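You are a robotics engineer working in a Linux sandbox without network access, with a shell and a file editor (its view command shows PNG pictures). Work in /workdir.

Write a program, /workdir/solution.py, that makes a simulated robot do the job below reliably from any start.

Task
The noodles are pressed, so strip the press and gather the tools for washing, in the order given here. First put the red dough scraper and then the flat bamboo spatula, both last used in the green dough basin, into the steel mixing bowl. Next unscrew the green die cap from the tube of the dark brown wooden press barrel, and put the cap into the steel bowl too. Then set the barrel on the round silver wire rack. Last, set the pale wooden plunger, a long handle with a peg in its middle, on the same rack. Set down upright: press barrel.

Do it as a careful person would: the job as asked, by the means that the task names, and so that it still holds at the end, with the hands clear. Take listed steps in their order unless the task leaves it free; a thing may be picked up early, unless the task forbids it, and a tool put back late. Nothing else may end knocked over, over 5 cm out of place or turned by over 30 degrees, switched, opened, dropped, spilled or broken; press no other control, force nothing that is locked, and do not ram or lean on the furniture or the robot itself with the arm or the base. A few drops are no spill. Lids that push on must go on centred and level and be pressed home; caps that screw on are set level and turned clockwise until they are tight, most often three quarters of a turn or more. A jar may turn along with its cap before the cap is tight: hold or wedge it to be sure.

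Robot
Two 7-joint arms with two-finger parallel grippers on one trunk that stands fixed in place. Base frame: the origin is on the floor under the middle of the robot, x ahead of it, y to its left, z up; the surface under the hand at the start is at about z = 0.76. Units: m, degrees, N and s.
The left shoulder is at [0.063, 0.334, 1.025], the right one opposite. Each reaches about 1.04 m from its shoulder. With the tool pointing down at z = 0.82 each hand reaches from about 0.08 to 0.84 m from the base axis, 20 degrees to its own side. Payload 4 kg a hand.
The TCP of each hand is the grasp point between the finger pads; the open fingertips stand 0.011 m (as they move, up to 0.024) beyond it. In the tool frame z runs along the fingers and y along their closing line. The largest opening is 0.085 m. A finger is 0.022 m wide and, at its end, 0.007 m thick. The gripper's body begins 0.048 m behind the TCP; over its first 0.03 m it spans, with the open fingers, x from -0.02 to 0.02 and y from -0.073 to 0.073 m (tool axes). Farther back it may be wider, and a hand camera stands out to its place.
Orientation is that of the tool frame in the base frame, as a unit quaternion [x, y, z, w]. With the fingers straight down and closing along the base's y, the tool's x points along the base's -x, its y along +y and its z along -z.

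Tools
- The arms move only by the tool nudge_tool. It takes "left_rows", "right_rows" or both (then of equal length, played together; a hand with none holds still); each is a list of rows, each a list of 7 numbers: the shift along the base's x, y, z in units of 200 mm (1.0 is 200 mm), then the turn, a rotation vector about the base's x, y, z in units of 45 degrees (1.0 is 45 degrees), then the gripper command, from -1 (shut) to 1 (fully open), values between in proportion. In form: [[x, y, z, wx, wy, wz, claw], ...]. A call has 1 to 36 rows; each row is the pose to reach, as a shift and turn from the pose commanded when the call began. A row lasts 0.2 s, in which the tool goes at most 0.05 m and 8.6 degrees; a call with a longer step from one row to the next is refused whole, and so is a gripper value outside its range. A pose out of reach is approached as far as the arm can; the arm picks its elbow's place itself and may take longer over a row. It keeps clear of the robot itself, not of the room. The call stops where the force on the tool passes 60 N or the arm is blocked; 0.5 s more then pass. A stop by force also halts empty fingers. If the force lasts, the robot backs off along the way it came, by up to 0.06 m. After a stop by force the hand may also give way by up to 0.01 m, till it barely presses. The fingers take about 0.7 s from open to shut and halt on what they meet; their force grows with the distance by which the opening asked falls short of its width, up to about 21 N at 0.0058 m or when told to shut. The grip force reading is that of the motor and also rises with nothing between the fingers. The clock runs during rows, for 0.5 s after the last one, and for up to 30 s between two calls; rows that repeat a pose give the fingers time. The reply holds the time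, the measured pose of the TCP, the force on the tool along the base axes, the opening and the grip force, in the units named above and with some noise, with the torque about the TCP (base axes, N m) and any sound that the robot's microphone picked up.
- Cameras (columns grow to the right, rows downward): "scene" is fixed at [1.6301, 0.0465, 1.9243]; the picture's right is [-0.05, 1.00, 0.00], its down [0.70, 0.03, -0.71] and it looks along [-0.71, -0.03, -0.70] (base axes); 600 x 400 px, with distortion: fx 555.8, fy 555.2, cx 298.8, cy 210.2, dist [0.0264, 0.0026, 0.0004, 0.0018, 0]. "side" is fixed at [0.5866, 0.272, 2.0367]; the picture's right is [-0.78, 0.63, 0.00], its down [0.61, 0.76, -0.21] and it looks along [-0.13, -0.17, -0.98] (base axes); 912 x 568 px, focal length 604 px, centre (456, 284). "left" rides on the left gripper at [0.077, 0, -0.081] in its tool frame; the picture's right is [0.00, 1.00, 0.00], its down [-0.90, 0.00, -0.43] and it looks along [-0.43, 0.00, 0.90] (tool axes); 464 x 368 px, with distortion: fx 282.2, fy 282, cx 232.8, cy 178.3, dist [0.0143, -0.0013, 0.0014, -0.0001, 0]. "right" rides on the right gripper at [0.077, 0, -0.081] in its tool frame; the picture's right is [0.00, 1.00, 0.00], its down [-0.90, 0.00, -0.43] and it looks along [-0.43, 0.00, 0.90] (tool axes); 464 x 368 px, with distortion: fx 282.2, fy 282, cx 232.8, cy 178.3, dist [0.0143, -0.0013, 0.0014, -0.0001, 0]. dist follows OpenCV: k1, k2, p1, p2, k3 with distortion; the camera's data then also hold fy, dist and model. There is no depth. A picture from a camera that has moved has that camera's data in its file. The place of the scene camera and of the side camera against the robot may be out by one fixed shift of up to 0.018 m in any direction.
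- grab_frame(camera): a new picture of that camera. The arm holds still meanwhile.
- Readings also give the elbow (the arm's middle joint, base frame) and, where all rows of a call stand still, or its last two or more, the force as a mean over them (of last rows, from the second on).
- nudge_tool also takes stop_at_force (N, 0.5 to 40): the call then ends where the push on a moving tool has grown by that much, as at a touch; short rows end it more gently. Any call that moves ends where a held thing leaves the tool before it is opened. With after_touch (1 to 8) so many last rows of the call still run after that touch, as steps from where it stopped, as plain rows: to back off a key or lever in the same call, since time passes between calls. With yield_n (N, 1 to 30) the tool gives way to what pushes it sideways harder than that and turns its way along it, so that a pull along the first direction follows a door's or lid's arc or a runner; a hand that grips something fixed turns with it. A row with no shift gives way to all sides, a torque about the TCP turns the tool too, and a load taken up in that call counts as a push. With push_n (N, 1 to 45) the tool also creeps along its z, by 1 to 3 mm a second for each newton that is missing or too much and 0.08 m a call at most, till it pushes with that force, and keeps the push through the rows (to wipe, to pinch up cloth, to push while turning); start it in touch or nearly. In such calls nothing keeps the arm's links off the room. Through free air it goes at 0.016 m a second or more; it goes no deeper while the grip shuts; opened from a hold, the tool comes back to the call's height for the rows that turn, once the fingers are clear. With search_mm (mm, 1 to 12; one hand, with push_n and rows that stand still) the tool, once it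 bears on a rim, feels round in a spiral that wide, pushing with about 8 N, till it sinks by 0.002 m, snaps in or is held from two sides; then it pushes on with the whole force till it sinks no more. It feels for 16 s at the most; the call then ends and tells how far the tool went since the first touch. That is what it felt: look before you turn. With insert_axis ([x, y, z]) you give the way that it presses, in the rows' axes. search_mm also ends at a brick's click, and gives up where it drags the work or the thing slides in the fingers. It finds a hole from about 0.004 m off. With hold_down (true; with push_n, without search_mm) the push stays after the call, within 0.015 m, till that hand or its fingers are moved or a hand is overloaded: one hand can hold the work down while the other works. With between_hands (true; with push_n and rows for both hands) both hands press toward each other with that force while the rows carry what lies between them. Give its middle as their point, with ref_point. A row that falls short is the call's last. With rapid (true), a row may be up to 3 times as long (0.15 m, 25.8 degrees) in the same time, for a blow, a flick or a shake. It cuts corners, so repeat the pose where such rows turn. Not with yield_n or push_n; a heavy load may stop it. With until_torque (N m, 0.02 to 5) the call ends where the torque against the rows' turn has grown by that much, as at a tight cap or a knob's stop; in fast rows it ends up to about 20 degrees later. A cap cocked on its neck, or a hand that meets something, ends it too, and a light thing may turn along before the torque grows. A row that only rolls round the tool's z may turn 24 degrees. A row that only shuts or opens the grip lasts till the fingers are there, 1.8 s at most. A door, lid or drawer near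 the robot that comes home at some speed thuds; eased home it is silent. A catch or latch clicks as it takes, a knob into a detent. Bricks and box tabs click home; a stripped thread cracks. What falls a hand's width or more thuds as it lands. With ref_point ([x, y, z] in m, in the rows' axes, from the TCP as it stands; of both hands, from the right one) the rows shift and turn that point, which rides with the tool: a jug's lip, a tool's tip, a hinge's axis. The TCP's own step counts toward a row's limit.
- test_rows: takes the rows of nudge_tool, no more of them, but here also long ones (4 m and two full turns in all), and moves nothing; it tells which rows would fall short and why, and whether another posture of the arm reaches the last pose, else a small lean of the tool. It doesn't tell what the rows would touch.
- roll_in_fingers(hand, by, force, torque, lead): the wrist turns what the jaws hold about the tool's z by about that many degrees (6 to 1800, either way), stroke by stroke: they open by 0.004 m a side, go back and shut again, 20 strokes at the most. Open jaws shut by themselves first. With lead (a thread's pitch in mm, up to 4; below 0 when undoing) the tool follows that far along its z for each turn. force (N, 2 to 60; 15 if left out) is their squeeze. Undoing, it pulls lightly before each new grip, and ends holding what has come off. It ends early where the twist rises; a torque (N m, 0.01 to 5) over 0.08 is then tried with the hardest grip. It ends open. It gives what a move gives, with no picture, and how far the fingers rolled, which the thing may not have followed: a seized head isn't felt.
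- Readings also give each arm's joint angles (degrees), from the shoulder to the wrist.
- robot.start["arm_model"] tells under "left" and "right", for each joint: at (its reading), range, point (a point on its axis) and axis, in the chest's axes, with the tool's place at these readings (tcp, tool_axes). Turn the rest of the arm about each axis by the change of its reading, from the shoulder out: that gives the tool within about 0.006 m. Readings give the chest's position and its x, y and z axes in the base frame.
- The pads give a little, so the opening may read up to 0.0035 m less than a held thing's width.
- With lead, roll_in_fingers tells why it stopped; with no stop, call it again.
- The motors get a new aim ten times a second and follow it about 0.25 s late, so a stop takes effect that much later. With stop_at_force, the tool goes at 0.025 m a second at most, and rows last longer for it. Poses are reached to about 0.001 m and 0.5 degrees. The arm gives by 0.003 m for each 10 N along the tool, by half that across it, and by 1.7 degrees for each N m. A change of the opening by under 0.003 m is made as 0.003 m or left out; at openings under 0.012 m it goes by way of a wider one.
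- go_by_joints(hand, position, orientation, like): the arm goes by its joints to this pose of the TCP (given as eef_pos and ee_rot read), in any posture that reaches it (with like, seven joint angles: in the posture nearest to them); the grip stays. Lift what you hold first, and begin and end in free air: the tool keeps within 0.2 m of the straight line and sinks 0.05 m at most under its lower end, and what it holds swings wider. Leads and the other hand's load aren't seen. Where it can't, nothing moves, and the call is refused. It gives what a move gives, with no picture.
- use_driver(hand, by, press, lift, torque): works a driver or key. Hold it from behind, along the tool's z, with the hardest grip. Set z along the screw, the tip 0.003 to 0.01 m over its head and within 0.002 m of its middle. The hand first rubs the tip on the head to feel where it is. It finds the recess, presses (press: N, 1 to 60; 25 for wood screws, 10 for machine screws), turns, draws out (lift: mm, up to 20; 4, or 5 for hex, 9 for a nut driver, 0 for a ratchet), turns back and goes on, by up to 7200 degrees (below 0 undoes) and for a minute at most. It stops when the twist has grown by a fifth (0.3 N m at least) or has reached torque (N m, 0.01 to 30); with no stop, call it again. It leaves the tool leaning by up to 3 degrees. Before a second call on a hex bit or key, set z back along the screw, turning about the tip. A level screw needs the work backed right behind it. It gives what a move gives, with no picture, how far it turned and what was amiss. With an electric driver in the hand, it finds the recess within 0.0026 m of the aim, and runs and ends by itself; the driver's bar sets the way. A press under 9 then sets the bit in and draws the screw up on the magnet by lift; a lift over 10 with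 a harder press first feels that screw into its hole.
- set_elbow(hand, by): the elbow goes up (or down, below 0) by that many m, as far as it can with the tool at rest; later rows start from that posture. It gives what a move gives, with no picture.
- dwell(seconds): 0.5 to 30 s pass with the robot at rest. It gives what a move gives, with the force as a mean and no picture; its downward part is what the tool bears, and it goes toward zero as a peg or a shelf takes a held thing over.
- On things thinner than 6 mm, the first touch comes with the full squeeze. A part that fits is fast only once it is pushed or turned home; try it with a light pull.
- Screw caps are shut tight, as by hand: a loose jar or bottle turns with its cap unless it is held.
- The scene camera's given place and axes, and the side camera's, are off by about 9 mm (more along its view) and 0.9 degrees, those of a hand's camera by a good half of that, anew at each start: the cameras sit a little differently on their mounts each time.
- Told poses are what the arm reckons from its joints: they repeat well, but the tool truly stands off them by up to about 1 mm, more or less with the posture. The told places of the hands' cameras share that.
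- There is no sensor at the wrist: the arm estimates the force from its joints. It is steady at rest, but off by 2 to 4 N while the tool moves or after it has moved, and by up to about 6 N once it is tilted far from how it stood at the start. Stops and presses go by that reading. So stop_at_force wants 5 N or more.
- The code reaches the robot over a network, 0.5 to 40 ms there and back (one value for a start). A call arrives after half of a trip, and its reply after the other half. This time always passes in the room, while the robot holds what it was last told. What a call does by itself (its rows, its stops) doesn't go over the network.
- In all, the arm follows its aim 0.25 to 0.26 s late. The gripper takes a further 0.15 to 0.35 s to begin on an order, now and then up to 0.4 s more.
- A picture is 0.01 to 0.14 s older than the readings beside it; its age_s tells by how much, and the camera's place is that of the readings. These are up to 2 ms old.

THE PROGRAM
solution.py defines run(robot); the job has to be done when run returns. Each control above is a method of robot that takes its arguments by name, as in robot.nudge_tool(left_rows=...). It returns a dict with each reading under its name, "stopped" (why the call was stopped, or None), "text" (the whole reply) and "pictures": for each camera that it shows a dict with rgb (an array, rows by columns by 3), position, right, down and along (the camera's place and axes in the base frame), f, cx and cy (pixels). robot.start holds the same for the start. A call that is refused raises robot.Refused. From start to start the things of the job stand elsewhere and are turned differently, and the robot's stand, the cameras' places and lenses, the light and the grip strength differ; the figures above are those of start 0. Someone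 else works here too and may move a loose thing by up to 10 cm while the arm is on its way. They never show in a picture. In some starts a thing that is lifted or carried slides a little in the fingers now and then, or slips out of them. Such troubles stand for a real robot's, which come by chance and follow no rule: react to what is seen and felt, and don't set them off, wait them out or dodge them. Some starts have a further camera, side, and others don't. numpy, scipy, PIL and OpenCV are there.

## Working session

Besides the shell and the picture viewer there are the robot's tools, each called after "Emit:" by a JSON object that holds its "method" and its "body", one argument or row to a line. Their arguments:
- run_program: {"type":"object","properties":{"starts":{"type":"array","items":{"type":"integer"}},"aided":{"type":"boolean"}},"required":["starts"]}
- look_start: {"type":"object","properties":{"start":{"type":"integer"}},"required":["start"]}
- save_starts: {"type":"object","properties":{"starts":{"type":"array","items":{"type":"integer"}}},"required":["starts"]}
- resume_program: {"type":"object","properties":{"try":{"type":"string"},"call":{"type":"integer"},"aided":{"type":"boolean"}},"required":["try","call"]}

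Start 0 reads:
t: 0.0
left_eef_pos: [0.357, 0.1208, 1.1555]
left_ee_rot: [0.002, 1.0, 0.0, 0.001]
left_force: [0.0, 0.0, 0.0]
left_torque: [0.0, 0.0, 0.0]
left_gripper_width: 0.0852
left_grip_force: 0.0
left_joint angles: [33.2, 6.8, -2.1, 79.2, 0.3, 94.0, 144.9]
left_elbow: [0.1041, 0.307, 1.4429]
right_eef_pos: [0.4206, -0.1862, 1.1092]
right_ee_rot: [0.001, 1.0, 0.001, 0.0]
right_force: [0.0, 0.0, 0.0]
right_torque: [0.0, 0.0, 0.0]
right_gripper_width: 0.0852
right_grip_force: 0.1
right_joint angles: [-14.6, 15.3, -48.4, 82.3, 11.4, 87.3, 146.6]
right_elbow: [0.1609, -0.3641, 1.4319]
chest position: [-0.0001, 0.0, 1.0248]
chest axes: [[1.0, -0.0002, 0.0], [0.0002, 1.0, 0.0], [0.0, 0.0, 1.0]]
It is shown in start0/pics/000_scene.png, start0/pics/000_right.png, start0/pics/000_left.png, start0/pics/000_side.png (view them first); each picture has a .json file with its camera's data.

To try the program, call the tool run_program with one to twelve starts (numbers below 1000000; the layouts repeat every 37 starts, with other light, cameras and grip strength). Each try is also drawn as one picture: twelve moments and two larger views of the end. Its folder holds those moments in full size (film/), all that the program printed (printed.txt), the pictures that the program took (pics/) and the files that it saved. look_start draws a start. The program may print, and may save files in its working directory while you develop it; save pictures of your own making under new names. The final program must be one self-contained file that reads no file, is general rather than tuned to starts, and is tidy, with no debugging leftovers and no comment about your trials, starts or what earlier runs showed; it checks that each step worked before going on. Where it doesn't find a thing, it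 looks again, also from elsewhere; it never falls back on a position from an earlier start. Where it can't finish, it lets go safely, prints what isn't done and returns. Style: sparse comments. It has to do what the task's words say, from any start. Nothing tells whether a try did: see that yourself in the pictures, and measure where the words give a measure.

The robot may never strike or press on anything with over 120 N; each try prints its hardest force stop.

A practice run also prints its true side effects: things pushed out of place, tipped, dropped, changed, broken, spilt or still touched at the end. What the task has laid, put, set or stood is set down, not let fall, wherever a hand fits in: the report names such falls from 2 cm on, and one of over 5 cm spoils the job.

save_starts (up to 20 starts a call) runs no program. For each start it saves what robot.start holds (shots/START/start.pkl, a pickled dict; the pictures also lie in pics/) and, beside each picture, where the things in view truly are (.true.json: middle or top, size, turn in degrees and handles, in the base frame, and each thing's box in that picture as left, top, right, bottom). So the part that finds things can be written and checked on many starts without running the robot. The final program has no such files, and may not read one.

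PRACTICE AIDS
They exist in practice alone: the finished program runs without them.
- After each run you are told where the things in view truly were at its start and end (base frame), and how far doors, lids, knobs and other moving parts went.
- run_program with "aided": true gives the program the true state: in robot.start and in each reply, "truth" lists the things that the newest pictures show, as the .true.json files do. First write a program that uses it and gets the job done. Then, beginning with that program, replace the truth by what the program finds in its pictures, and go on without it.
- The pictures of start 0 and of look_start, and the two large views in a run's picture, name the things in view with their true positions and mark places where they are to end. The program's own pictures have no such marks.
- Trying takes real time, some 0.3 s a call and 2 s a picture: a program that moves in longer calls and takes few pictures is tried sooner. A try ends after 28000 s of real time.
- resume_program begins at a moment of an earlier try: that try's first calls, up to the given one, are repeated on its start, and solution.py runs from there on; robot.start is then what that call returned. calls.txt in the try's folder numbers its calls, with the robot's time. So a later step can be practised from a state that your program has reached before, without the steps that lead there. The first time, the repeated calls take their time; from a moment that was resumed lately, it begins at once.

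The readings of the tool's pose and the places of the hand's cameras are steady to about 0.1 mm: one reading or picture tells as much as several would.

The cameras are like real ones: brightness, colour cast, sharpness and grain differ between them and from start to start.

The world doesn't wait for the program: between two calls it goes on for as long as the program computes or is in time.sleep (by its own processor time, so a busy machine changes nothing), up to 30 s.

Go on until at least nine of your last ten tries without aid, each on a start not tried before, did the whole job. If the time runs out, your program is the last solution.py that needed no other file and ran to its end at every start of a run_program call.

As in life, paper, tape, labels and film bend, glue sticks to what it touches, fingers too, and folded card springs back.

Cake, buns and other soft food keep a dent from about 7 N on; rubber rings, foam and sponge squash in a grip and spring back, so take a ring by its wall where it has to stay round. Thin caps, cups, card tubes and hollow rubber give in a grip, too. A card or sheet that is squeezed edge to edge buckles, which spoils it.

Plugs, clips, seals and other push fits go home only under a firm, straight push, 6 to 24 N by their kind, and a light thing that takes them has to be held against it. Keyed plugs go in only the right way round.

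```bash
cd /workdir; ls -laR . | head -50; for f in start0/pics/*.json; do echo $f; cat $f; echo; done; nproc; free -g; python3 -V; pip list 2>/dev/null
```

```text
.:
total 16
drwxr-xr-x  4 agent agent 4096 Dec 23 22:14 .
drwxr-xr-x 22 root  root  4096 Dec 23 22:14 ..
drwxr-xr-x  2 agent agent 4096 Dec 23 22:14 pics
drwxr-xr-x  3 agent agent 4096 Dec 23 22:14 start0

./pics:
total 8
drwxr-xr-x 2 agent agent 4096 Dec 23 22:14 .
drwxr-xr-x 4 agent agent 4096 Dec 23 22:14 ..

./start0:
total 12
drwxr-xr-x 3 agent agent 4096 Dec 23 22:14 .
drwxr-xr-x 4 agent agent 4096 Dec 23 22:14 ..
drwxr-xr-x 2 agent agent 4096 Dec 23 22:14 pics

./start0/pics:
total 2016
drwxr-xr-x 2 agent agent    4096 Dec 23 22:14 .
drwxr-xr-x 3 agent agent    4096 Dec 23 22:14 ..
-rw-r--r-- 1 agent agent     275 Jan  1  1970 000_left.json
-rw-r--r-- 1 agent agent  304882 Jan  1  1970 000_left.png
-rw-r--r-- 1 agent agent     272 Jan  1  1970 000_right.json
-rw-r--r-- 1 agent agent  297998 Jan  1  1970 000_right.png
-rw-r--r-- 1 agent agent     272 Jan  1  1970 000_scene.json
-rw-r--r-- 1 agent agent  373873 Jan  1  1970 000_scene.png
-rw-r--r-- 1 agent agent     195 Jan  1  1970 000_side.json
-rw-r--r-- 1 agent agent 1053284 Jan  1  1970 000_side.png
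start0/pics/000_left.json
{"position": [0.2803, 0.1206, 1.2366], "right": [0.0024, 1.0, 0.0005], "down": [0.9019, -0.0023, 0.4319], "along": [0.4319, -0.0006, -0.9019], "f": 282.2, "cx": 232.8, "cy": 178.3, "fy": 282.0, "dist": [0.0143, -0.0013, 0.0014, -0.0001, 0], "model": "radial", "age_s": 0.066}
start0/pics/000_right.json
{"position": [0.344, -0.1857, 1.1902], "right": [0.0019, 1.0, 0.0017], "down": [0.9022, -0.0024, 0.4315], "along": [0.4315, 0.0007, -0.9022], "f": 282.2, "cx": 232.8, "cy": 178.3, "fy": 282.0, "dist": [0.0143, -0.0013, 0.0014, -0.0001, 0], "model": "radial", "age_s": 0.1}
start0/pics/000_scene.json
{"position": [1.6301, 0.0465, 1.9243], "right": [-0.0457, 0.999, 0.0], "down": [0.6997, 0.032, -0.7137], "along": [-0.713, -0.0326, -0.7004], "f": 555.8, "cx": 298.8, "cy": 210.2, "fy": 555.2, "dist": [0.0264, 0.0026, 0.0004, 0.0018, 0], "model": "radial", "age_s": 0.083}
start0/pics/000_side.json
{"position": [0.5866, 0.272, 2.0367], "right": [-0.779, 0.627, 0.0], "down": [0.6127, 0.7612, -0.2124], "along": [-0.1332, -0.1655, -0.9772], "f": 604.4, "cx": 456.0, "cy": 284.0, "age_s": 0.095}
2
               total        used        free      shared  buff/cache   available
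Mem:               3           0           3           0           0           3
Swap:              0           0           0
Python 3.13.15
```

View /workdir/start0/pics/000_scene.png

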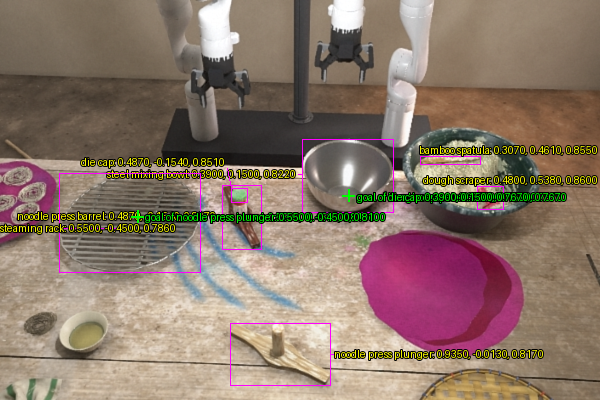

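View /workdir/start0/pics/000_side.png

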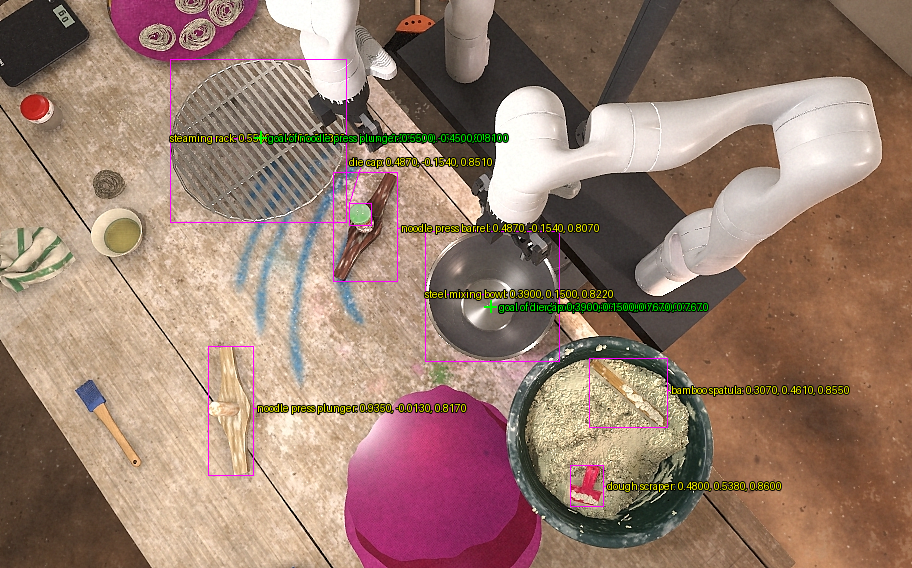

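View /workdir/start0/pics/000_left.png

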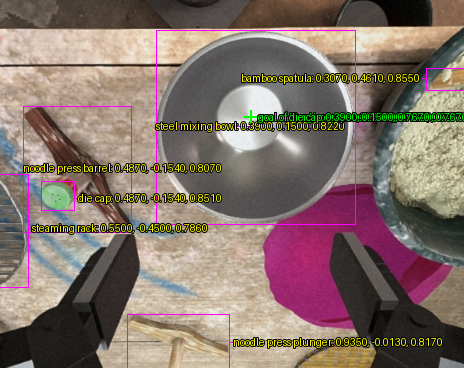

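View /workdir/start0/pics/000_right.png

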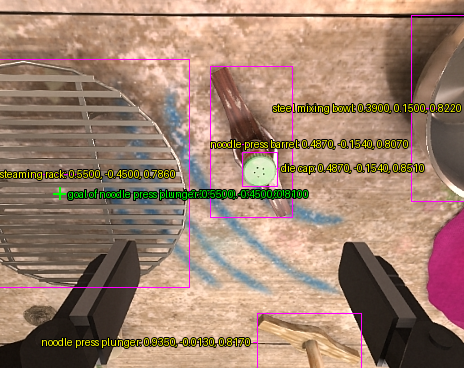

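Emit:
{"method": "save_starts", "body": {
  "starts": [0,1,2,3,4,5,6,7,8,9,10,11,12,13,14,15,16,17,18,19]
}}

```text
shots/0: start.pkl, pics/000_scene.true.json, pics/000_right.true.json, pics/000_left.true.json, pics/000_side.true.json
shots/1: start.pkl, pics/000_scene.true.json, pics/000_right.true.json, pics/000_left.true.json, pics/000_side.true.json
shots/2: start.pkl, pics/000_scene.true.json, pics/000_right.true.json, pics/000_left.true.json, pics/000_side.true.json
shots/3: start.pkl, pics/000_scene.true.json, pics/000_right.true.json, pics/000_left.true.json, pics/000_side.true.json
shots/4: start.pkl, pics/000_scene.true.json, pics/000_right.true.json, pics/000_left.true.json, pics/000_side.true.json
shots/5: start.pkl, pics/000_scene.true.json, pics/000_right.true.json, pics/000_left.true.json, pics/000_side.true.json
shots/6: start.pkl, pics/000_scene.true.json, pics/000_right.true.json, pics/000_left.true.json, pics/000_side.true.json
shots/7: start.pkl, pics/000_scene.true.json, pics/000_right.true.json, pics/000_left.true.json, pics/000_side.true.json
shots/8: start.pkl, pics/000_scene.true.json, pics/000_right.true.json, pics/000_left.true.json, pics/000_side.true.json
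shots/9: start.pkl, pics/000_scene.true.json, pics/000_right.true.json, pics/000_left.true.json, pics/000_side.true.json
shots/10: start.pkl, pics/000_scene.true.json, pics/000_right.true.json, pics/000_left.true.json, pics/000_side.true.json
shots/11: start.pkl, pics/000_scene.true.json, pics/000_right.true.json, pics/000_left.true.json, pics/000_side.true.json
shots/12: start.pkl, pics/000_scene.true.json, pics/000_right.true.json, pics/000_left.true.json, pics/000_side.true.json
shots/13: start.pkl, pics/000_scene.true.json, pics/000_right.true.json, pics/000_left.true.json, pics/000_side.true.json
shots/14: start.pkl, pics/000_scene.true.json, pics/000_right.true.json, pics/000_left.true.json, pics/000_side.true.json
shots/15: start.pkl, pics/000_scene.true.json, pics/000_right.true.json, pics/000_left.true.json, pics/000_side.true.json
shots/16: start.pkl, pics/000_scene.true.json, pics/000_right.true.json, pics/000_left.true.json, pics/000_side.true.json
shots/17: start.pkl, pics/000_scene.true.json, pics/000_right.true.json, pics/000_left.true.json, pics/000_side.true.json
shots/18: start.pkl, pics/000_scene.true.json, pics/000_right.true.json, pics/000_left.true.json, pics/000_side.true.json
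shots/19: start.pkl, pics/000_scene.true.json, pics/000_right.true.json, pics/000_left.true.json, pics/000_side.true.json
```

```bash
cd /workdir; ls shots shots/0 shots/0/pics; cat shots/0/pics/000_scene.true.json; echo; python3 -c "
import pickle
d=pickle.load(open('shots/0/start.pkl','rb'))
for k,v in d.items():
    if k=='pictures':
        for c,p in v.items(): print(c,{a:(b if a!='rgb' else b.shape) for a,b in p.items()})
    else: print(k,':',v)
"; python3 -c "
import numpy,scipy,cv2,PIL
print(numpy.__version__,scipy.__version__,cv2.__version__,PIL.__version__)"; python3 -c "
import pkgutil
print(sorted(m.name for m in pkgutil.iter_modules() if 'site-packages' in str(m.module_finder) or 'dist-packages' in str(m.module_finder)))"; which gcc g++ cc clang
```

```text
shots:
0
1
10
11
12
13
14
15
16
17
18
19
2
3
4
5
6
7
8
9

shots/0:
pics
start.pkl

shots/0/pics:
000_left.json
000_left.png
000_left.true.json
000_right.json
000_right.png
000_right.true.json
000_scene.json
000_scene.png
000_scene.true.json
000_side.json
000_side.png
000_side.true.json
{"time_s": 0.0, "things": [{"name": "dough scraper", "centre": [0.48, 0.538, 0.86], "size": [0.072, 0.06, 0.03], "yaw": -142.0, "tilt": 0, "foot_top_z": [0.844, 0.875], "box": [477, 186, 503, 209]}, {"name": "steel mixing bowl", "centre": [0.39, 0.15, 0.822], "size": [0.26, 0.256, 0.125], "yaw": -90.0, "tilt": 0, "foot_top_z": [0.76, 0.885], "box": [302, 139, 393, 212]}, {"name": "bamboo spatula", "centre": [0.307, 0.461, 0.855], "size": [0.182, 0.022, 0.005], "yaw": 99.0, "tilt": 7, "foot_top_z": [0.85, 0.859], "box": [420, 156, 480, 164]}, {"name": "noodle press barrel", "centre": [0.487, -0.154, 0.807], "size": [0.26, 0.07, 0.094], "yaw": -154.0, "tilt": 0, "foot_top_z": [0.76, 0.854], "handles": [[0.573, -0.113, 0.769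], [0.401, -0.195, 0.769]], "box": [222, 185, 261, 249]}, {"name": "die cap", "centre": [0.487, -0.154, 0.851], "size": [0.044, 0.044, 0.012], "yaw": -154.0, "tilt": 0, "foot_top_z": [0.845, 0.857], "box": [231, 188, 247, 202]}, {"name": "steaming rack", "top": [0.55, -0.45, 0.81], "size": [0.27, 0.27], "yaw": -90.0}, {"name": "noodle press plunger", "centre": [0.935, -0.013, 0.817], "size": [0.26, 0.07, 0.114], "yaw": -118.0, "tilt": 0, "foot_top_z": [0.76, 0.874], "handles": [[0.979, 0.071, 0.769], [0.891, -0.097, 0.769]], "box": [230, 323, 330, 385]}, {"name": "steaming rack", "centre": [0.55, -0.45, 0.786], "size": [0.388, 0.388, 0.051], "yaw": -90.0, "tilt": 0, "foot_top_z": [0.76, 0.811], "box": [59, 173, 200, 272]}]}
stopped : None
text : t: 0.0
left_eef_pos: [0.357, 0.1208, 1.1555]
left_ee_rot: [0.002, 1.0, 0.0, 0.001]
left_force: [0.0, 0.0, 0.0]
left_torque: [0.0, 0.0, 0.0]
left_gripper_width: 0.0852
left_grip_force: 0.0
left_joint angles: [33.2, 6.8, -2.1, 79.2, 0.3, 94.0, 144.9]
left_elbow: [0.1041, 0.307, 1.4429]
right_eef_pos: [0.4206, -0.1862, 1.1092]
right_ee_rot: [0.001, 1.0, 0.001, 0.0]
right_force: [0.0, 0.0, 0.0]
right_torque: [0.0, 0.0, 0.0]
right_gripper_width: 0.0852
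right_grip_force: 0.1
right_joint angles: [-14.6, 15.3, -48.4, 82.3, 11.4, 87.3, 146.6]
right_elbow: [0.1609, -0.3641, 1.4319]
chest position: [-0.0001, 0.0, 1.0248]
chest axes: [[1.0, -0.0002, 0.0], [0.0002, 1.0, 0.0], [0.0, 0.0, 1.0]]
t : 0.0
left_eef_pos : [0.357, 0.1208, 1.1555]
left_ee_rot : [0.002, 1.0, 0.0, 0.001]
left_force : [0.0, 0.0, 0.0]
left_torque : [0.0, 0.0, 0.0]
left_gripper_width : 0.0852
left_grip_force : 0.0
left_joint angles : [33.2, 6.8, -2.1, 79.2, 0.3, 94.0, 144.9]
left_elbow : [0.1041, 0.307, 1.4429]
right_eef_pos : [0.4206, -0.1862, 1.1092]
right_ee_rot : [0.001, 1.0, 0.001, 0.0]
right_force : [0.0, 0.0, 0.0]
right_torque : [0.0, 0.0, 0.0]
right_gripper_width : 0.0852
right_grip_force : 0.1
right_joint angles : [-14.6, 15.3, -48.4, 82.3, 11.4, 87.3, 146.6]
right_elbow : [0.1609, -0.3641, 1.4319]
chest position : [-0.0001, 0.0, 1.0248]
chest axes : [[1.0, -0.0002, 0.0], [0.0002, 1.0, 0.0], [0.0, 0.0, 1.0]]
scene {'position': array([1.6301, 0.0465, 1.9243]), 'right': array([-0.0457,  0.999 ,  0.    ]), 'down': array([ 0.6997,  0.032 , -0.7137]), 'along': array([-0.713 , -0.0326, -0.7004]), 'f': 555.8, 'cx': 298.8, 'cy': 210.2, 'fy': 555.2, 'dist': array([0.0264, 0.0026, 0.0004, 0.0018, 0.    ]), 'model': 'radial', 'age_s': 0.083, 'rgb': (400, 600, 3)}
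right {'position': array([ 0.344 , -0.1857,  1.1902]), 'right': array([0.0019, 1.    , 0.0017]), 'down': array([ 0.9022, -0.0024,  0.4315]), 'along': array([ 4.315e-01,  7.000e-04, -9.022e-01]), 'f': 282.2, 'cx': 232.8, 'cy': 178.3, 'fy': 282.0, 'dist': array([ 0.0143, -0.0013,  0.0014, -0.0001,  0.    ]), 'model': 'radial', 'age_s': 0.1, 'rgb': (368, 464, 3)}
left {'position': array([0.2803, 0.1206, 1.2366]), 'right': array([2.4e-03, 1.0e+00, 5.0e-04]), 'down': array([ 0.9019, -0.0023,  0.4319]), 'along': array([ 4.319e-01, -6.000e-04, -9.019e-01]), 'f': 282.2, 'cx': 232.8, 'cy': 178.3, 'fy': 282.0, 'dist': array([ 0.0143, -0.0013,  0.0014, -0.0001,  0.    ]), 'model': 'radial', 'age_s': 0.066, 'rgb': (368, 464, 3)}
side {'position': array([0.5866, 0.272 , 2.0367]), 'right': array([-0.779,  0.627,  0.   ]), 'down': array([ 0.6127,  0.7612, -0.2124]), 'along': array([-0.1332, -0.1655, -0.9772]), 'f': 604.4, 'cx': 456.0, 'cy': 284.0, 'age_s': 0.095, 'rgb': (568, 912, 3)}
arm_model : {'left': {'at': [33.21, 6.79, -2.09, 79.15, 0.29, 93.98, 144.88], 'range': [[-175.0, 175.0], [-126.0, 126.0], [-175.0, 175.0], [2.0, 145.0], [-175.0, 175.0], [-117.0, 117.0], [-175.0, 175.0]], 'point': [[0.06, 0.33, -0.1284], [0.0629, 0.3345, 0.0], [0.0872, 0.3262, 0.2089], [0.1044, 0.3074, 0.4178], [0.2704, 0.1821, 0.4326], [0.3566, 0.121, 0.4401], [0.3568, 0.1208, 0.2727]], 'axis': [[0.0, 0.0, -1.0], [0.5477, 0.8367, 0.0], [0.0989, -0.0647, 0.993], [0.5776, 0.8163, -0.0043], [0.8144, -0.5759, 0.0709], [0.5773, 0.8165, 0.0007], [0.0016, -0.0003, -1.0]], 'slides': [False, False, False, False, False, False, False], 'tcp': [0.357, 0.1208, 0.1306], 'tool_axes': [[-1.0, 0.0025, -0.0016], [0.0025, 1.0, -0.0003], [0.0016, -0.0003, -1.0]]}, 'right': {'at': [-14.61, 15.34, -48.4, 82.32, 11.39, 87.33,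 146.63], 'range': [[-175.0, 175.0], [-126.0, 126.0], [-175.0, 175.0], [2.0, 145.0], [-175.0, 175.0], [-117.0, 117.0], [-175.0, 175.0]], 'point': [[0.06, -0.33, -0.1284], [0.0586, -0.3352, 0.0], [0.1109, -0.3554, 0.2029], [0.1614, -0.3642, 0.407], [0.3321, -0.2447, 0.3988], [0.4205, -0.1865, 0.394], [0.4205, -0.1861, 0.2266]], 'axis': [[0.0, 0.0, 1.0], [0.2522, 0.9677, 0.0], [-0.256, 0.0667, -0.9644], [-0.5303, 0.8244, 0.1979], [-0.8352, -0.5481, 0.0453], [-0.5487, 0.836, 0.0006], [-0.0007, -0.0011, 1.0]], 'slides': [False, False, False, False, False, False, False], 'tcp': [0.4206, -0.186, 0.0845], 'tool_axes': [[-1.0, 0.0017, -0.0007], [0.0017, 1.0, 0.0012], [0.0007, 0.0011, -1.0]]}}
2.3.5 1.16.1 4.12.0 12.3.0
['OpenGL', 'PIL', 'absl', 'etils', 'fsspec', 'glfw', 'importlib_resources', 'mujoco', 'numpy', 'scipy', 'typing_extensions', 'zipp']which: no gcc in (/usr/local/sbin:/usr/local/bin:/usr/sbin:/usr/bin:/sbin:/bin)
which: no g++ in (/usr/local/sbin:/usr/local/bin:/usr/sbin:/usr/bin:/sbin:/bin)
which: no cc in (/usr/local/sbin:/usr/local/bin:/usr/sbin:/usr/bin:/sbin:/bin)
which: no clang in (/usr/local/sbin:/usr/local/bin:/usr/sbin:/usr/bin:/sbin:/bin)
```

```bash
cd /workdir; mkdir -p dev; cat > dev/table.py <<'E'
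import json,glob,sys,pickle,os
import numpy as np
ss=sorted(int(s) for s in os.listdir('shots'))
for s in ss:
    T={}
    for f in glob.glob(f'shots/{s}/pics/*.true.json'):
        for t in json.load(open(f))['things']:
            if 'centre' in t: T[t['name']]=t
    d=pickle.load(open(f'shots/{s}/start.pkl','rb'))
    print(s,list(d['pictures']),'scene',np.round(d['pictures']['scene']['position'],2),d['pictures']['scene']['rgb'].shape[:2],'L',d['left_eef_pos'],'R',d['right_eef_pos'],d['chest position'])
    for n in sorted(T):
        t=T[n]; print('    ',n[-14:].ljust(14),t['centre'],t['size'],t['yaw'],t['tilt'],t['foot_top_z'])
E
python3 dev/table.py
```

```text
0 ['scene', 'right', 'left', 'side'] scene [1.63 0.05 1.92] (400, 600) L [0.357, 0.1208, 1.1555] R [0.4206, -0.1862, 1.1092] [-0.0001, 0.0, 1.0248]
     bamboo spatula [0.307, 0.461, 0.855] [0.182, 0.022, 0.005] 99.0 7 [0.85, 0.859]
     die cap        [0.487, -0.154, 0.851] [0.044, 0.044, 0.012] -154.0 0 [0.845, 0.857]
     dough scraper  [0.48, 0.538, 0.86] [0.072, 0.06, 0.03] -142.0 0 [0.844, 0.875]
     e press barrel [0.487, -0.154, 0.807] [0.26, 0.07, 0.094] -154.0 0 [0.76, 0.854]
      press plunger [0.935, -0.013, 0.817] [0.26, 0.07, 0.114] -118.0 0 [0.76, 0.874]
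     steaming rack  [0.55, -0.45, 0.786] [0.388, 0.388, 0.051] -90.0 0 [0.76, 0.811]
     el mixing bowl [0.39, 0.15, 0.822] [0.26, 0.256, 0.125] -90.0 0 [0.76, 0.885]
1 ['scene', 'right', 'left', 'side'] scene [0.93 0.71 1.6 ] (400, 600) L [0.4426, 0.1246, 1.1304] R [0.4291, -0.3338, 1.1348] [0.0, 0.0, 1.0248]
     bamboo spatula [0.407, 0.361, 0.855] [0.182, 0.022, 0.005] 99.0 7 [0.85, 0.859]Traceback (most recent call last):
  File "/workdir/dev/table.py", line 12, in <module>
    t=T[n]; print('    ',n[-14:].ljust(14),t['centre'],t['size'],t['yaw'],t['tilt'],t['foot_top_z'])
                                                       ~^^^^^^^^
KeyError: 'size'
```

```bash
cd /workdir; cat > dev/mont.py <<'E'
import sys,pickle,cv2,numpy as np
cam=sys.argv[1]; ss=[int(x) for x in sys.argv[3:]]
ims=[]
for s in ss:
    d=pickle.load(open(f'shots/{s}/start.pkl','rb'))
    if cam not in d['pictures']: continue
    im=d['pictures'][cam]['rgb'][:,:,::-1].copy()
    cv2.putText(im,str(s),(5,20),0,0.7,(0,255,255),2)
    ims.append(im)
H=max(i.shape[0] for i in ims);W=max(i.shape[1] for i in ims)
n=3
R=(len(ims)+n-1)//n
o=np.zeros((R*H,n*W,3),np.uint8)
for k,i in enumerate(ims):
    o[k//n*H:k//n*H+i.shape[0],k%n*W:k%n*W+i.shape[1]]=i
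cv2.imwrite(sys.argv[2],o)
E
python3 dev/mont.py scene dev/m1.png 0 1 2 3 4 5 6 7 8
```

```text
(no output)
```

View /workdir/dev/m1.png

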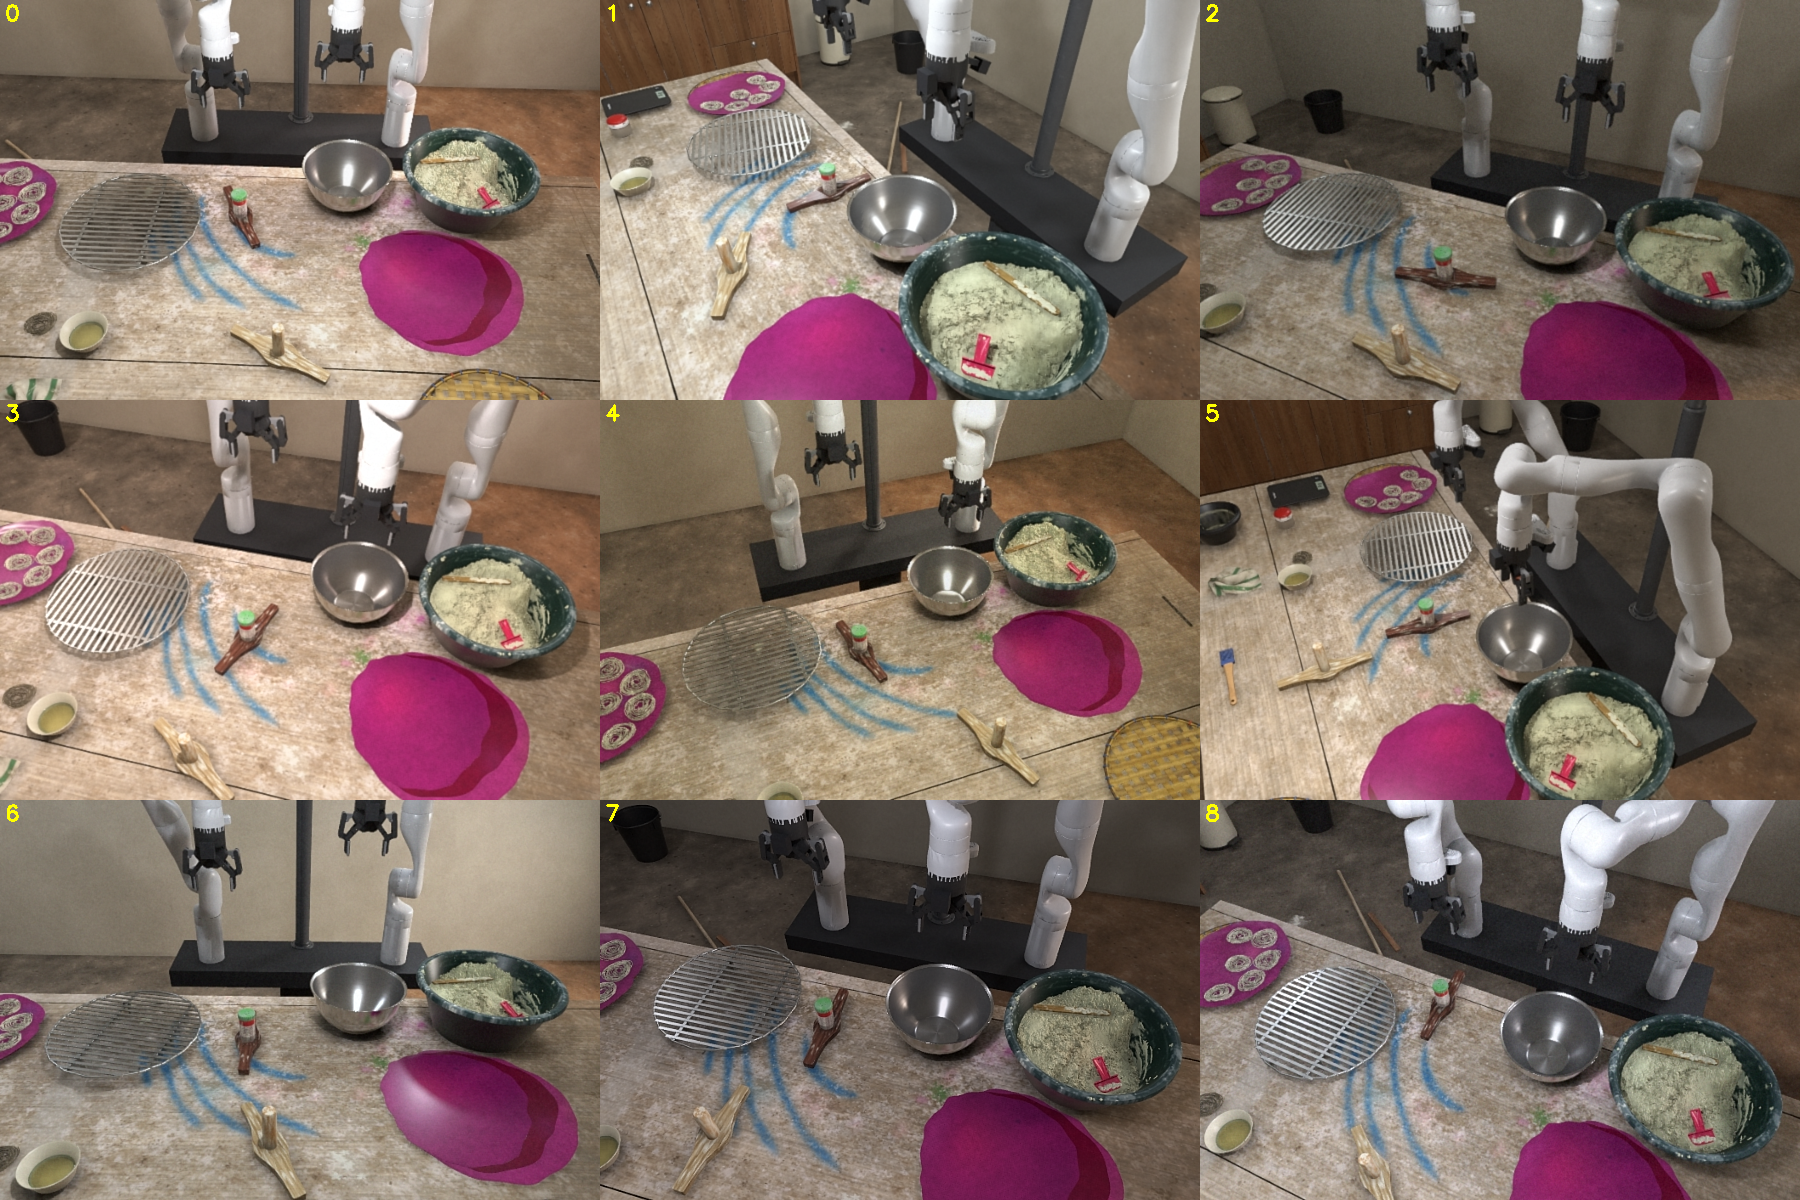

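```bash
cd /workdir; cat shots/1/pics/000_scene.true.json; echo; cat > dev/table.py <<'E'
import json,glob,sys,pickle,os
import numpy as np
ss=sorted(int(s) for s in os.listdir('shots'))
for s in ss:
    T={}
    for f in glob.glob(f'shots/{s}/pics/*.true.json'):
        for t in json.load(open(f))['things']:
            if 'centre' in t and ('size' in t or t['name'] not in T): T[t['name']]=t
    d=pickle.load(open(f'shots/{s}/start.pkl','rb'))
    o=f"{s:2d} {'S' if 'side' in d['pictures'] else '-'} "
    for n in ['bamboo spatula','dough scraper','steel mixing bowl','noodle press barrel','noodle press plunger','steaming rack']:
        t=T.get(n)
        o+=f"|{n.split()[-1][:3]} "+(' '.join('%.3f'%x for x in t['centre'])+f" {t.get('yaw')}" if t else 'none')
    print(o)
E
python3 dev/table.py
```

```text
{"time_s": 0.0, "things": [{"name": "dough scraper", "centre": [0.58, 0.438, 0.86], "size": [0.072, 0.06, 0.03], "yaw": -142.0, "tilt": 0, "foot_top_z": [0.844, 0.875], "box": [361, 333, 396, 381]}, {"name": "steel mixing bowl", "centre": [0.49, 0.05, 0.822], "size": [0.26, 0.256, 0.125], "yaw": -90.0, "tilt": 0, "foot_top_z": [0.76, 0.885], "box": [246, 175, 357, 262]}, {"name": "bamboo spatula", "centre": [0.407, 0.361, 0.855], "size": [0.182, 0.022, 0.005], "yaw": 99.0, "tilt": 7, "foot_top_z": [0.85, 0.859], "box": [383, 260, 460, 316]}, {"name": "noodle press barrel", "centre": [0.55, -0.23, 0.807], "size": [0.26, 0.07, 0.094], "yaw": 0.0, "tilt": 0, "foot_top_z": [0.76, 0.854], "handles": [[0.455, -0.23, 0.769], [0.645, -0.23, 0.769]], "box": [186, 172, 272, 214]}, {"name": "die cap", "centre": [0.55, -0.23, 0.851], "size": [0.044, 0.044, 0.012], "yaw": 0.0, "tilt": 0, "foot_top_z": [0.845, 0.857], "box": [219, 163, 236, 175]}, {"name": "steaming rack", "top":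 [0.657, -0.567, 0.81], "size": [0.27, 0.27], "yaw": -107.0}, {"name": "noodle press plunger", "centre": [0.878, -0.088, 0.817], "size": [0.26, 0.07, 0.114], "yaw": 57.0, "tilt": 0, "foot_top_z": [0.76, 0.874], "handles": [[0.827, -0.168, 0.769], [0.929, -0.008, 0.769]], "box": [110, 231, 152, 321]}, {"name": "dough basin", "centre": [0.5, 0.393, 0.835], "size": [0.375, 0.375, 0.151], "yaw": -90.0, "tilt": 0, "foot_top_z": [0.76, 0.911], "box": [298, 231, 510, 407]}, {"name": "cassava dough", "centre": [0.497, 0.386, 0.809], "corners": [[0.612, 0.307, 0.824], [0.595, 0.502, 0.835], [0.391, 0.5, 0.862], [0.43, 0.262, 0.849]], "top_z": 0.874, "box": [319, 262, 484, 391]}]}
 0 S |spa 0.307 0.461 0.855 99.0|scr 0.480 0.538 0.860 -142.0|bow 0.390 0.150 0.822 -90.0|bar 0.487 -0.154 0.807 -154.0|plu 0.935 -0.013 0.817 -118.0|rac 0.550 -0.450 0.786 -90.0
 1 S |spa 0.407 0.361 0.855 99.0|scr 0.580 0.438 0.860 -142.0|bow 0.490 0.050 0.822 -90.0|bar 0.550 -0.230 0.807 0.0|plu 0.878 -0.088 0.817 57.0|rac none
 2 S |spa 0.307 0.361 0.855 99.0|scr 0.479 0.438 0.860 -142.0|bow 0.390 0.050 0.822 -90.0|bar 0.603 -0.164 0.807 104.0|plu 0.852 -0.126 0.817 -94.0|rac none
 3 S |spa 0.257 0.411 0.855 99.0|scr 0.430 0.488 0.860 -142.0|bow 0.340 0.100 0.822 -90.0|bar 0.529 -0.157 0.807 -19.0|plu 0.880 -0.178 0.817 -121.0|rac none
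 4 S |spa 0.357 0.411 0.855 99.0|scr 0.529 0.488 0.860 -142.0|bow 0.440 0.100 0.822 -90.0|bar 0.553 -0.219 0.807 -165.0|plu 0.963 0.020 0.817 -159.0|rac none
 5 S |spa 0.307 0.361 0.855 99.0|scr 0.480 0.438 0.860 -142.0|bow 0.390 0.050 0.822 -90.0|bar 0.583 -0.206 0.807 175.0|plu 0.904 -0.153 0.817 0.0|rac 0.503 -0.546 0.786 78.0
 6 S |spa 0.407 0.461 0.855 99.0|scr 0.579 0.538 0.860 -142.0|bow 0.490 0.150 0.822 -90.0|bar 0.589 -0.144 0.807 1.0|plu 0.945 -0.064 0.817 28.0|rac 0.595 -0.457 0.786 79.0
 7 S |spa 0.357 0.411 0.855 99.0|scr 0.529 0.488 0.860 -142.0|bow 0.440 0.100 0.822 -90.0|bar 0.500 -0.180 0.807 0.0|plu 0.857 -0.305 0.817 177.0|rac 0.491 -0.459 0.786 92.0
 8 S |spa 0.357 0.411 0.855 99.0|scr 0.530 0.488 0.860 -142.0|bow 0.440 0.100 0.822 -90.0|bar 0.399 -0.244 0.807 -177.0|plu 0.901 -0.153 0.817 -126.0|rac none
 9 S |spa 0.307 0.461 0.855 99.0|scr 0.480 0.538 0.860 -142.0|bow 0.390 0.150 0.822 -90.0|bar 0.526 -0.205 0.807 -180.0|plu 0.967 -0.057 0.817 -6.0|rac 0.424 -0.481 0.786 171.0
10 S |spa 0.407 0.361 0.855 99.0|scr 0.580 0.438 0.860 -142.0|bow 0.490 0.050 0.822 -90.0|bar 0.638 -0.171 0.807 -174.0|plu 0.928 -0.170 0.817 139.0|rac none
11 S |spa 0.257 0.411 0.855 99.0|scr 0.429 0.488 0.860 -142.0|bow 0.309 0.093 0.822 180.0|bar 0.539 -0.042 0.807 -83.0|plu 0.964 -0.082 0.817 87.0|rac 0.516 -0.490 0.786 9.0
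12 S |spa 0.257 0.411 0.855 99.0|scr 0.430 0.488 0.860 -142.0|bow 0.340 0.100 0.822 -90.0|bar 0.500 -0.187 0.807 8.0|plu 0.723 -0.133 0.817 -93.0|rac none
13 S |spa 0.357 0.411 0.855 99.0|scr 0.530 0.488 0.860 -142.0|bow 0.440 0.100 0.822 -90.0|bar 0.621 -0.139 0.807 -10.0|plu 0.950 -0.242 0.817 13.0|rac 0.468 -0.519 0.786 -10.0
14 S |spa 0.307 0.461 0.855 99.0|scr 0.479 0.538 0.860 -142.0|bow 0.390 0.150 0.822 -90.0|bar 0.621 -0.034 0.807 101.0|plu 0.927 0.023 0.817 80.0|rac none
15 S |spa 0.257 0.411 0.855 99.0|scr 0.430 0.488 0.860 -142.0|bow 0.340 0.100 0.822 -90.0|bar 0.462 -0.225 0.807 -10.0|plu 0.873 -0.092 0.817 124.0|rac 0.460 -0.538 0.786 91.0
16 S |spa 0.357 0.411 0.855 99.0|scr 0.530 0.488 0.860 -142.0|bow 0.440 0.100 0.822 -90.0|bar 0.575 -0.129 0.807 8.0|plu 0.993 -0.193 0.817 43.0|rac 0.573 -0.476 0.786 -79.0
17 S |spa 0.307 0.461 0.855 99.0|scr 0.480 0.538 0.860 -142.0|bow 0.390 0.150 0.822 -90.0|bar 0.559 -0.112 0.807 -133.0|plu 0.937 -0.174 0.817 18.0|rac none
18 S |spa 0.407 0.361 0.855 99.0|scr 0.580 0.438 0.860 -142.0|bow 0.490 0.050 0.822 -90.0|bar 0.644 -0.228 0.807 -175.0|plu 0.926 -0.078 0.817 118.0|rac none
19 S |spa 0.407 0.361 0.855 99.0|scr 0.580 0.438 0.860 -142.0|bow 0.490 0.050 0.822 -90.0|bar 0.500 -0.240 0.807 -11.0|plu 0.915 -0.140 0.817 10.0|rac none
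```

Emit:
{"method": "save_starts", "body": {
  "starts": [20,21,22,23,24,25,26,27,28,29,30,31,32,33,34,35,36]
}}

```text
shots/20: start.pkl, pics/000_scene.true.json, pics/000_right.true.json, pics/000_left.true.json, pics/000_side.true.json
shots/21: start.pkl, pics/000_scene.true.json, pics/000_right.true.json, pics/000_left.true.json, pics/000_side.true.json
shots/22: start.pkl, pics/000_scene.true.json, pics/000_right.true.json, pics/000_left.true.json, pics/000_side.true.json
shots/23: start.pkl, pics/000_scene.true.json, pics/000_right.true.json, pics/000_left.true.json, pics/000_side.true.json
shots/24: start.pkl, pics/000_scene.true.json, pics/000_right.true.json, pics/000_left.true.json, pics/000_side.true.json
shots/25: start.pkl, pics/000_scene.true.json, pics/000_right.true.json, pics/000_left.true.json, pics/000_side.true.json
shots/26: start.pkl, pics/000_scene.true.json, pics/000_right.true.json, pics/000_left.true.json, pics/000_side.true.json
shots/27: start.pkl, pics/000_scene.true.json, pics/000_right.true.json, pics/000_left.true.json, pics/000_side.true.json
shots/28: start.pkl, pics/000_scene.true.json, pics/000_right.true.json, pics/000_left.true.json, pics/000_side.true.json
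shots/29: start.pkl, pics/000_scene.true.json, pics/000_right.true.json, pics/000_left.true.json, pics/000_side.true.json
shots/30: start.pkl, pics/000_scene.true.json, pics/000_right.true.json, pics/000_left.true.json, pics/000_side.true.json
shots/31: start.pkl, pics/000_scene.true.json, pics/000_right.true.json, pics/000_left.true.json, pics/000_side.true.json
shots/32: start.pkl, pics/000_scene.true.json, pics/000_right.true.json, pics/000_left.true.json, pics/000_side.true.json
shots/33: start.pkl, pics/000_scene.true.json, pics/000_right.true.json, pics/000_left.true.json, pics/000_side.true.json
shots/34: start.pkl, pics/000_scene.true.json, pics/000_right.true.json, pics/000_left.true.json, pics/000_side.true.json
shots/35: start.pkl, pics/000_scene.true.json, pics/000_right.true.json, pics/000_left.true.json, pics/000_side.true.json
shots/36: start.pkl, pics/000_scene.true.json, pics/000_right.true.json, pics/000_left.true.json, pics/000_side.true.json
```

```bash
cd /workdir; python3 dev/table.py | tail -17; python3 dev/mont.py right dev/m1.png 0 1 2 3 4 5 6 7 8
```

```text
20 S |spa 0.307 0.461 0.855 99.0|scr 0.479 0.538 0.860 -142.0|bow 0.390 0.150 0.822 -90.0|bar 0.503 -0.106 0.807 24.0|plu 0.870 -0.120 0.817 -86.0|rac 0.534 -0.446 0.786 90.0
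21 S |spa 0.357 0.411 0.855 99.0|scr 0.530 0.488 0.860 -142.0|bow 0.440 0.100 0.822 -90.0|bar 0.618 -0.163 0.807 -156.0|plu 0.908 -0.046 0.817 -36.0|rac 0.653 -0.539 0.786 7.0
22 S |spa 0.407 0.461 0.855 99.0|scr 0.580 0.538 0.860 -142.0|bow 0.468 0.138 0.822 -179.0|bar 0.581 -0.176 0.807 174.0|plu 0.877 -0.215 0.817 -168.0|rac none
23 S |spa 0.307 0.361 0.855 99.0|scr 0.480 0.438 0.860 -142.0|bow 0.390 0.050 0.822 -90.0|bar 0.497 -0.249 0.807 -177.0|plu 0.882 -0.124 0.817 95.0|rac none
24 S |spa 0.357 0.511 0.855 99.0|scr 0.530 0.588 0.860 -142.0|bow 0.440 0.200 0.822 -90.0|bar 0.569 -0.056 0.807 -13.0|plu 0.907 -0.058 0.817 32.0|rac none
25 S |spa 0.407 0.461 0.855 99.0|scr 0.580 0.538 0.860 -142.0|bow 0.490 0.150 0.822 -90.0|bar 0.591 -0.144 0.807 -178.0|plu 0.843 0.002 0.817 91.0|rac none
26 S |spa 0.257 0.511 0.855 99.0|scr 0.430 0.588 0.860 -142.0|bow 0.340 0.200 0.822 -90.0|bar 0.523 -0.117 0.807 -179.0|plu 0.954 -0.069 0.817 -54.0|rac none
27 S |spa 0.407 0.361 0.855 99.0|scr 0.579 0.438 0.860 -142.0|bow 0.490 0.050 0.822 -90.0|bar 0.544 -0.218 0.807 1.0|plu 0.940 -0.168 0.817 -3.0|rac none
28 S |spa 0.357 0.411 0.855 99.0|scr 0.530 0.488 0.860 -142.0|bow 0.440 0.100 0.822 -90.0|bar 0.533 -0.244 0.807 -5.0|plu 0.871 -0.245 0.817 -5.0|rac none
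29 S |spa 0.257 0.511 0.855 99.0|scr 0.429 0.588 0.860 -142.0|bow 0.340 0.200 0.822 -90.0|bar 0.491 -0.089 0.807 -28.0|plu 0.905 -0.096 0.817 -70.0|rac none
30 S |spa 0.257 0.411 0.855 99.0|scr 0.430 0.488 0.860 -142.0|bow 0.340 0.100 0.822 -90.0|bar 0.470 -0.182 0.807 165.0|plu 0.878 -0.019 0.817 -71.0|rac none
31 S |spa 0.357 0.411 0.855 99.0|scr 0.530 0.488 0.860 -142.0|bow 0.440 0.100 0.822 -90.0|bar 0.533 -0.241 0.807 -164.0|plu 0.974 -0.185 0.817 -33.0|rac none
32 S |spa 0.457 0.461 0.855 99.0|scr 0.630 0.538 0.860 -142.0|bow 0.540 0.150 0.822 -90.0|bar 0.600 -0.130 0.807 0.0|plu 0.996 -0.030 0.817 -167.0|rac none
33 S |spa 0.357 0.411 0.855 99.0|scr 0.530 0.488 0.860 -142.0|bow 0.440 0.100 0.822 -90.0|bar 0.538 -0.159 0.807 7.0|plu 0.981 -0.072 0.817 -137.0|rac 0.546 -0.467 0.786 82.0
34 S |spa 0.257 0.311 0.855 99.0|scr 0.430 0.388 0.860 -142.0|bow 0.340 0.000 0.822 -90.0|bar 0.400 -0.280 0.807 0.0|plu 0.803 -0.254 0.817 166.0|rac 0.443 -0.588 0.786 13.0
35 S |spa 0.307 0.461 0.855 99.0|scr 0.480 0.538 0.860 -142.0|bow 0.390 0.150 0.822 -90.0|bar 0.528 -0.114 0.807 3.0|plu 0.754 0.026 0.817 -84.0|rac 0.438 -0.457 0.786 106.0
36 S |spa 0.307 0.461 0.855 99.0|scr 0.479 0.538 0.860 -142.0|bow 0.390 0.150 0.822 -90.0|bar 0.524 -0.149 0.807 2.0|plu 0.946 -0.014 0.817 -113.0|rac none
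```

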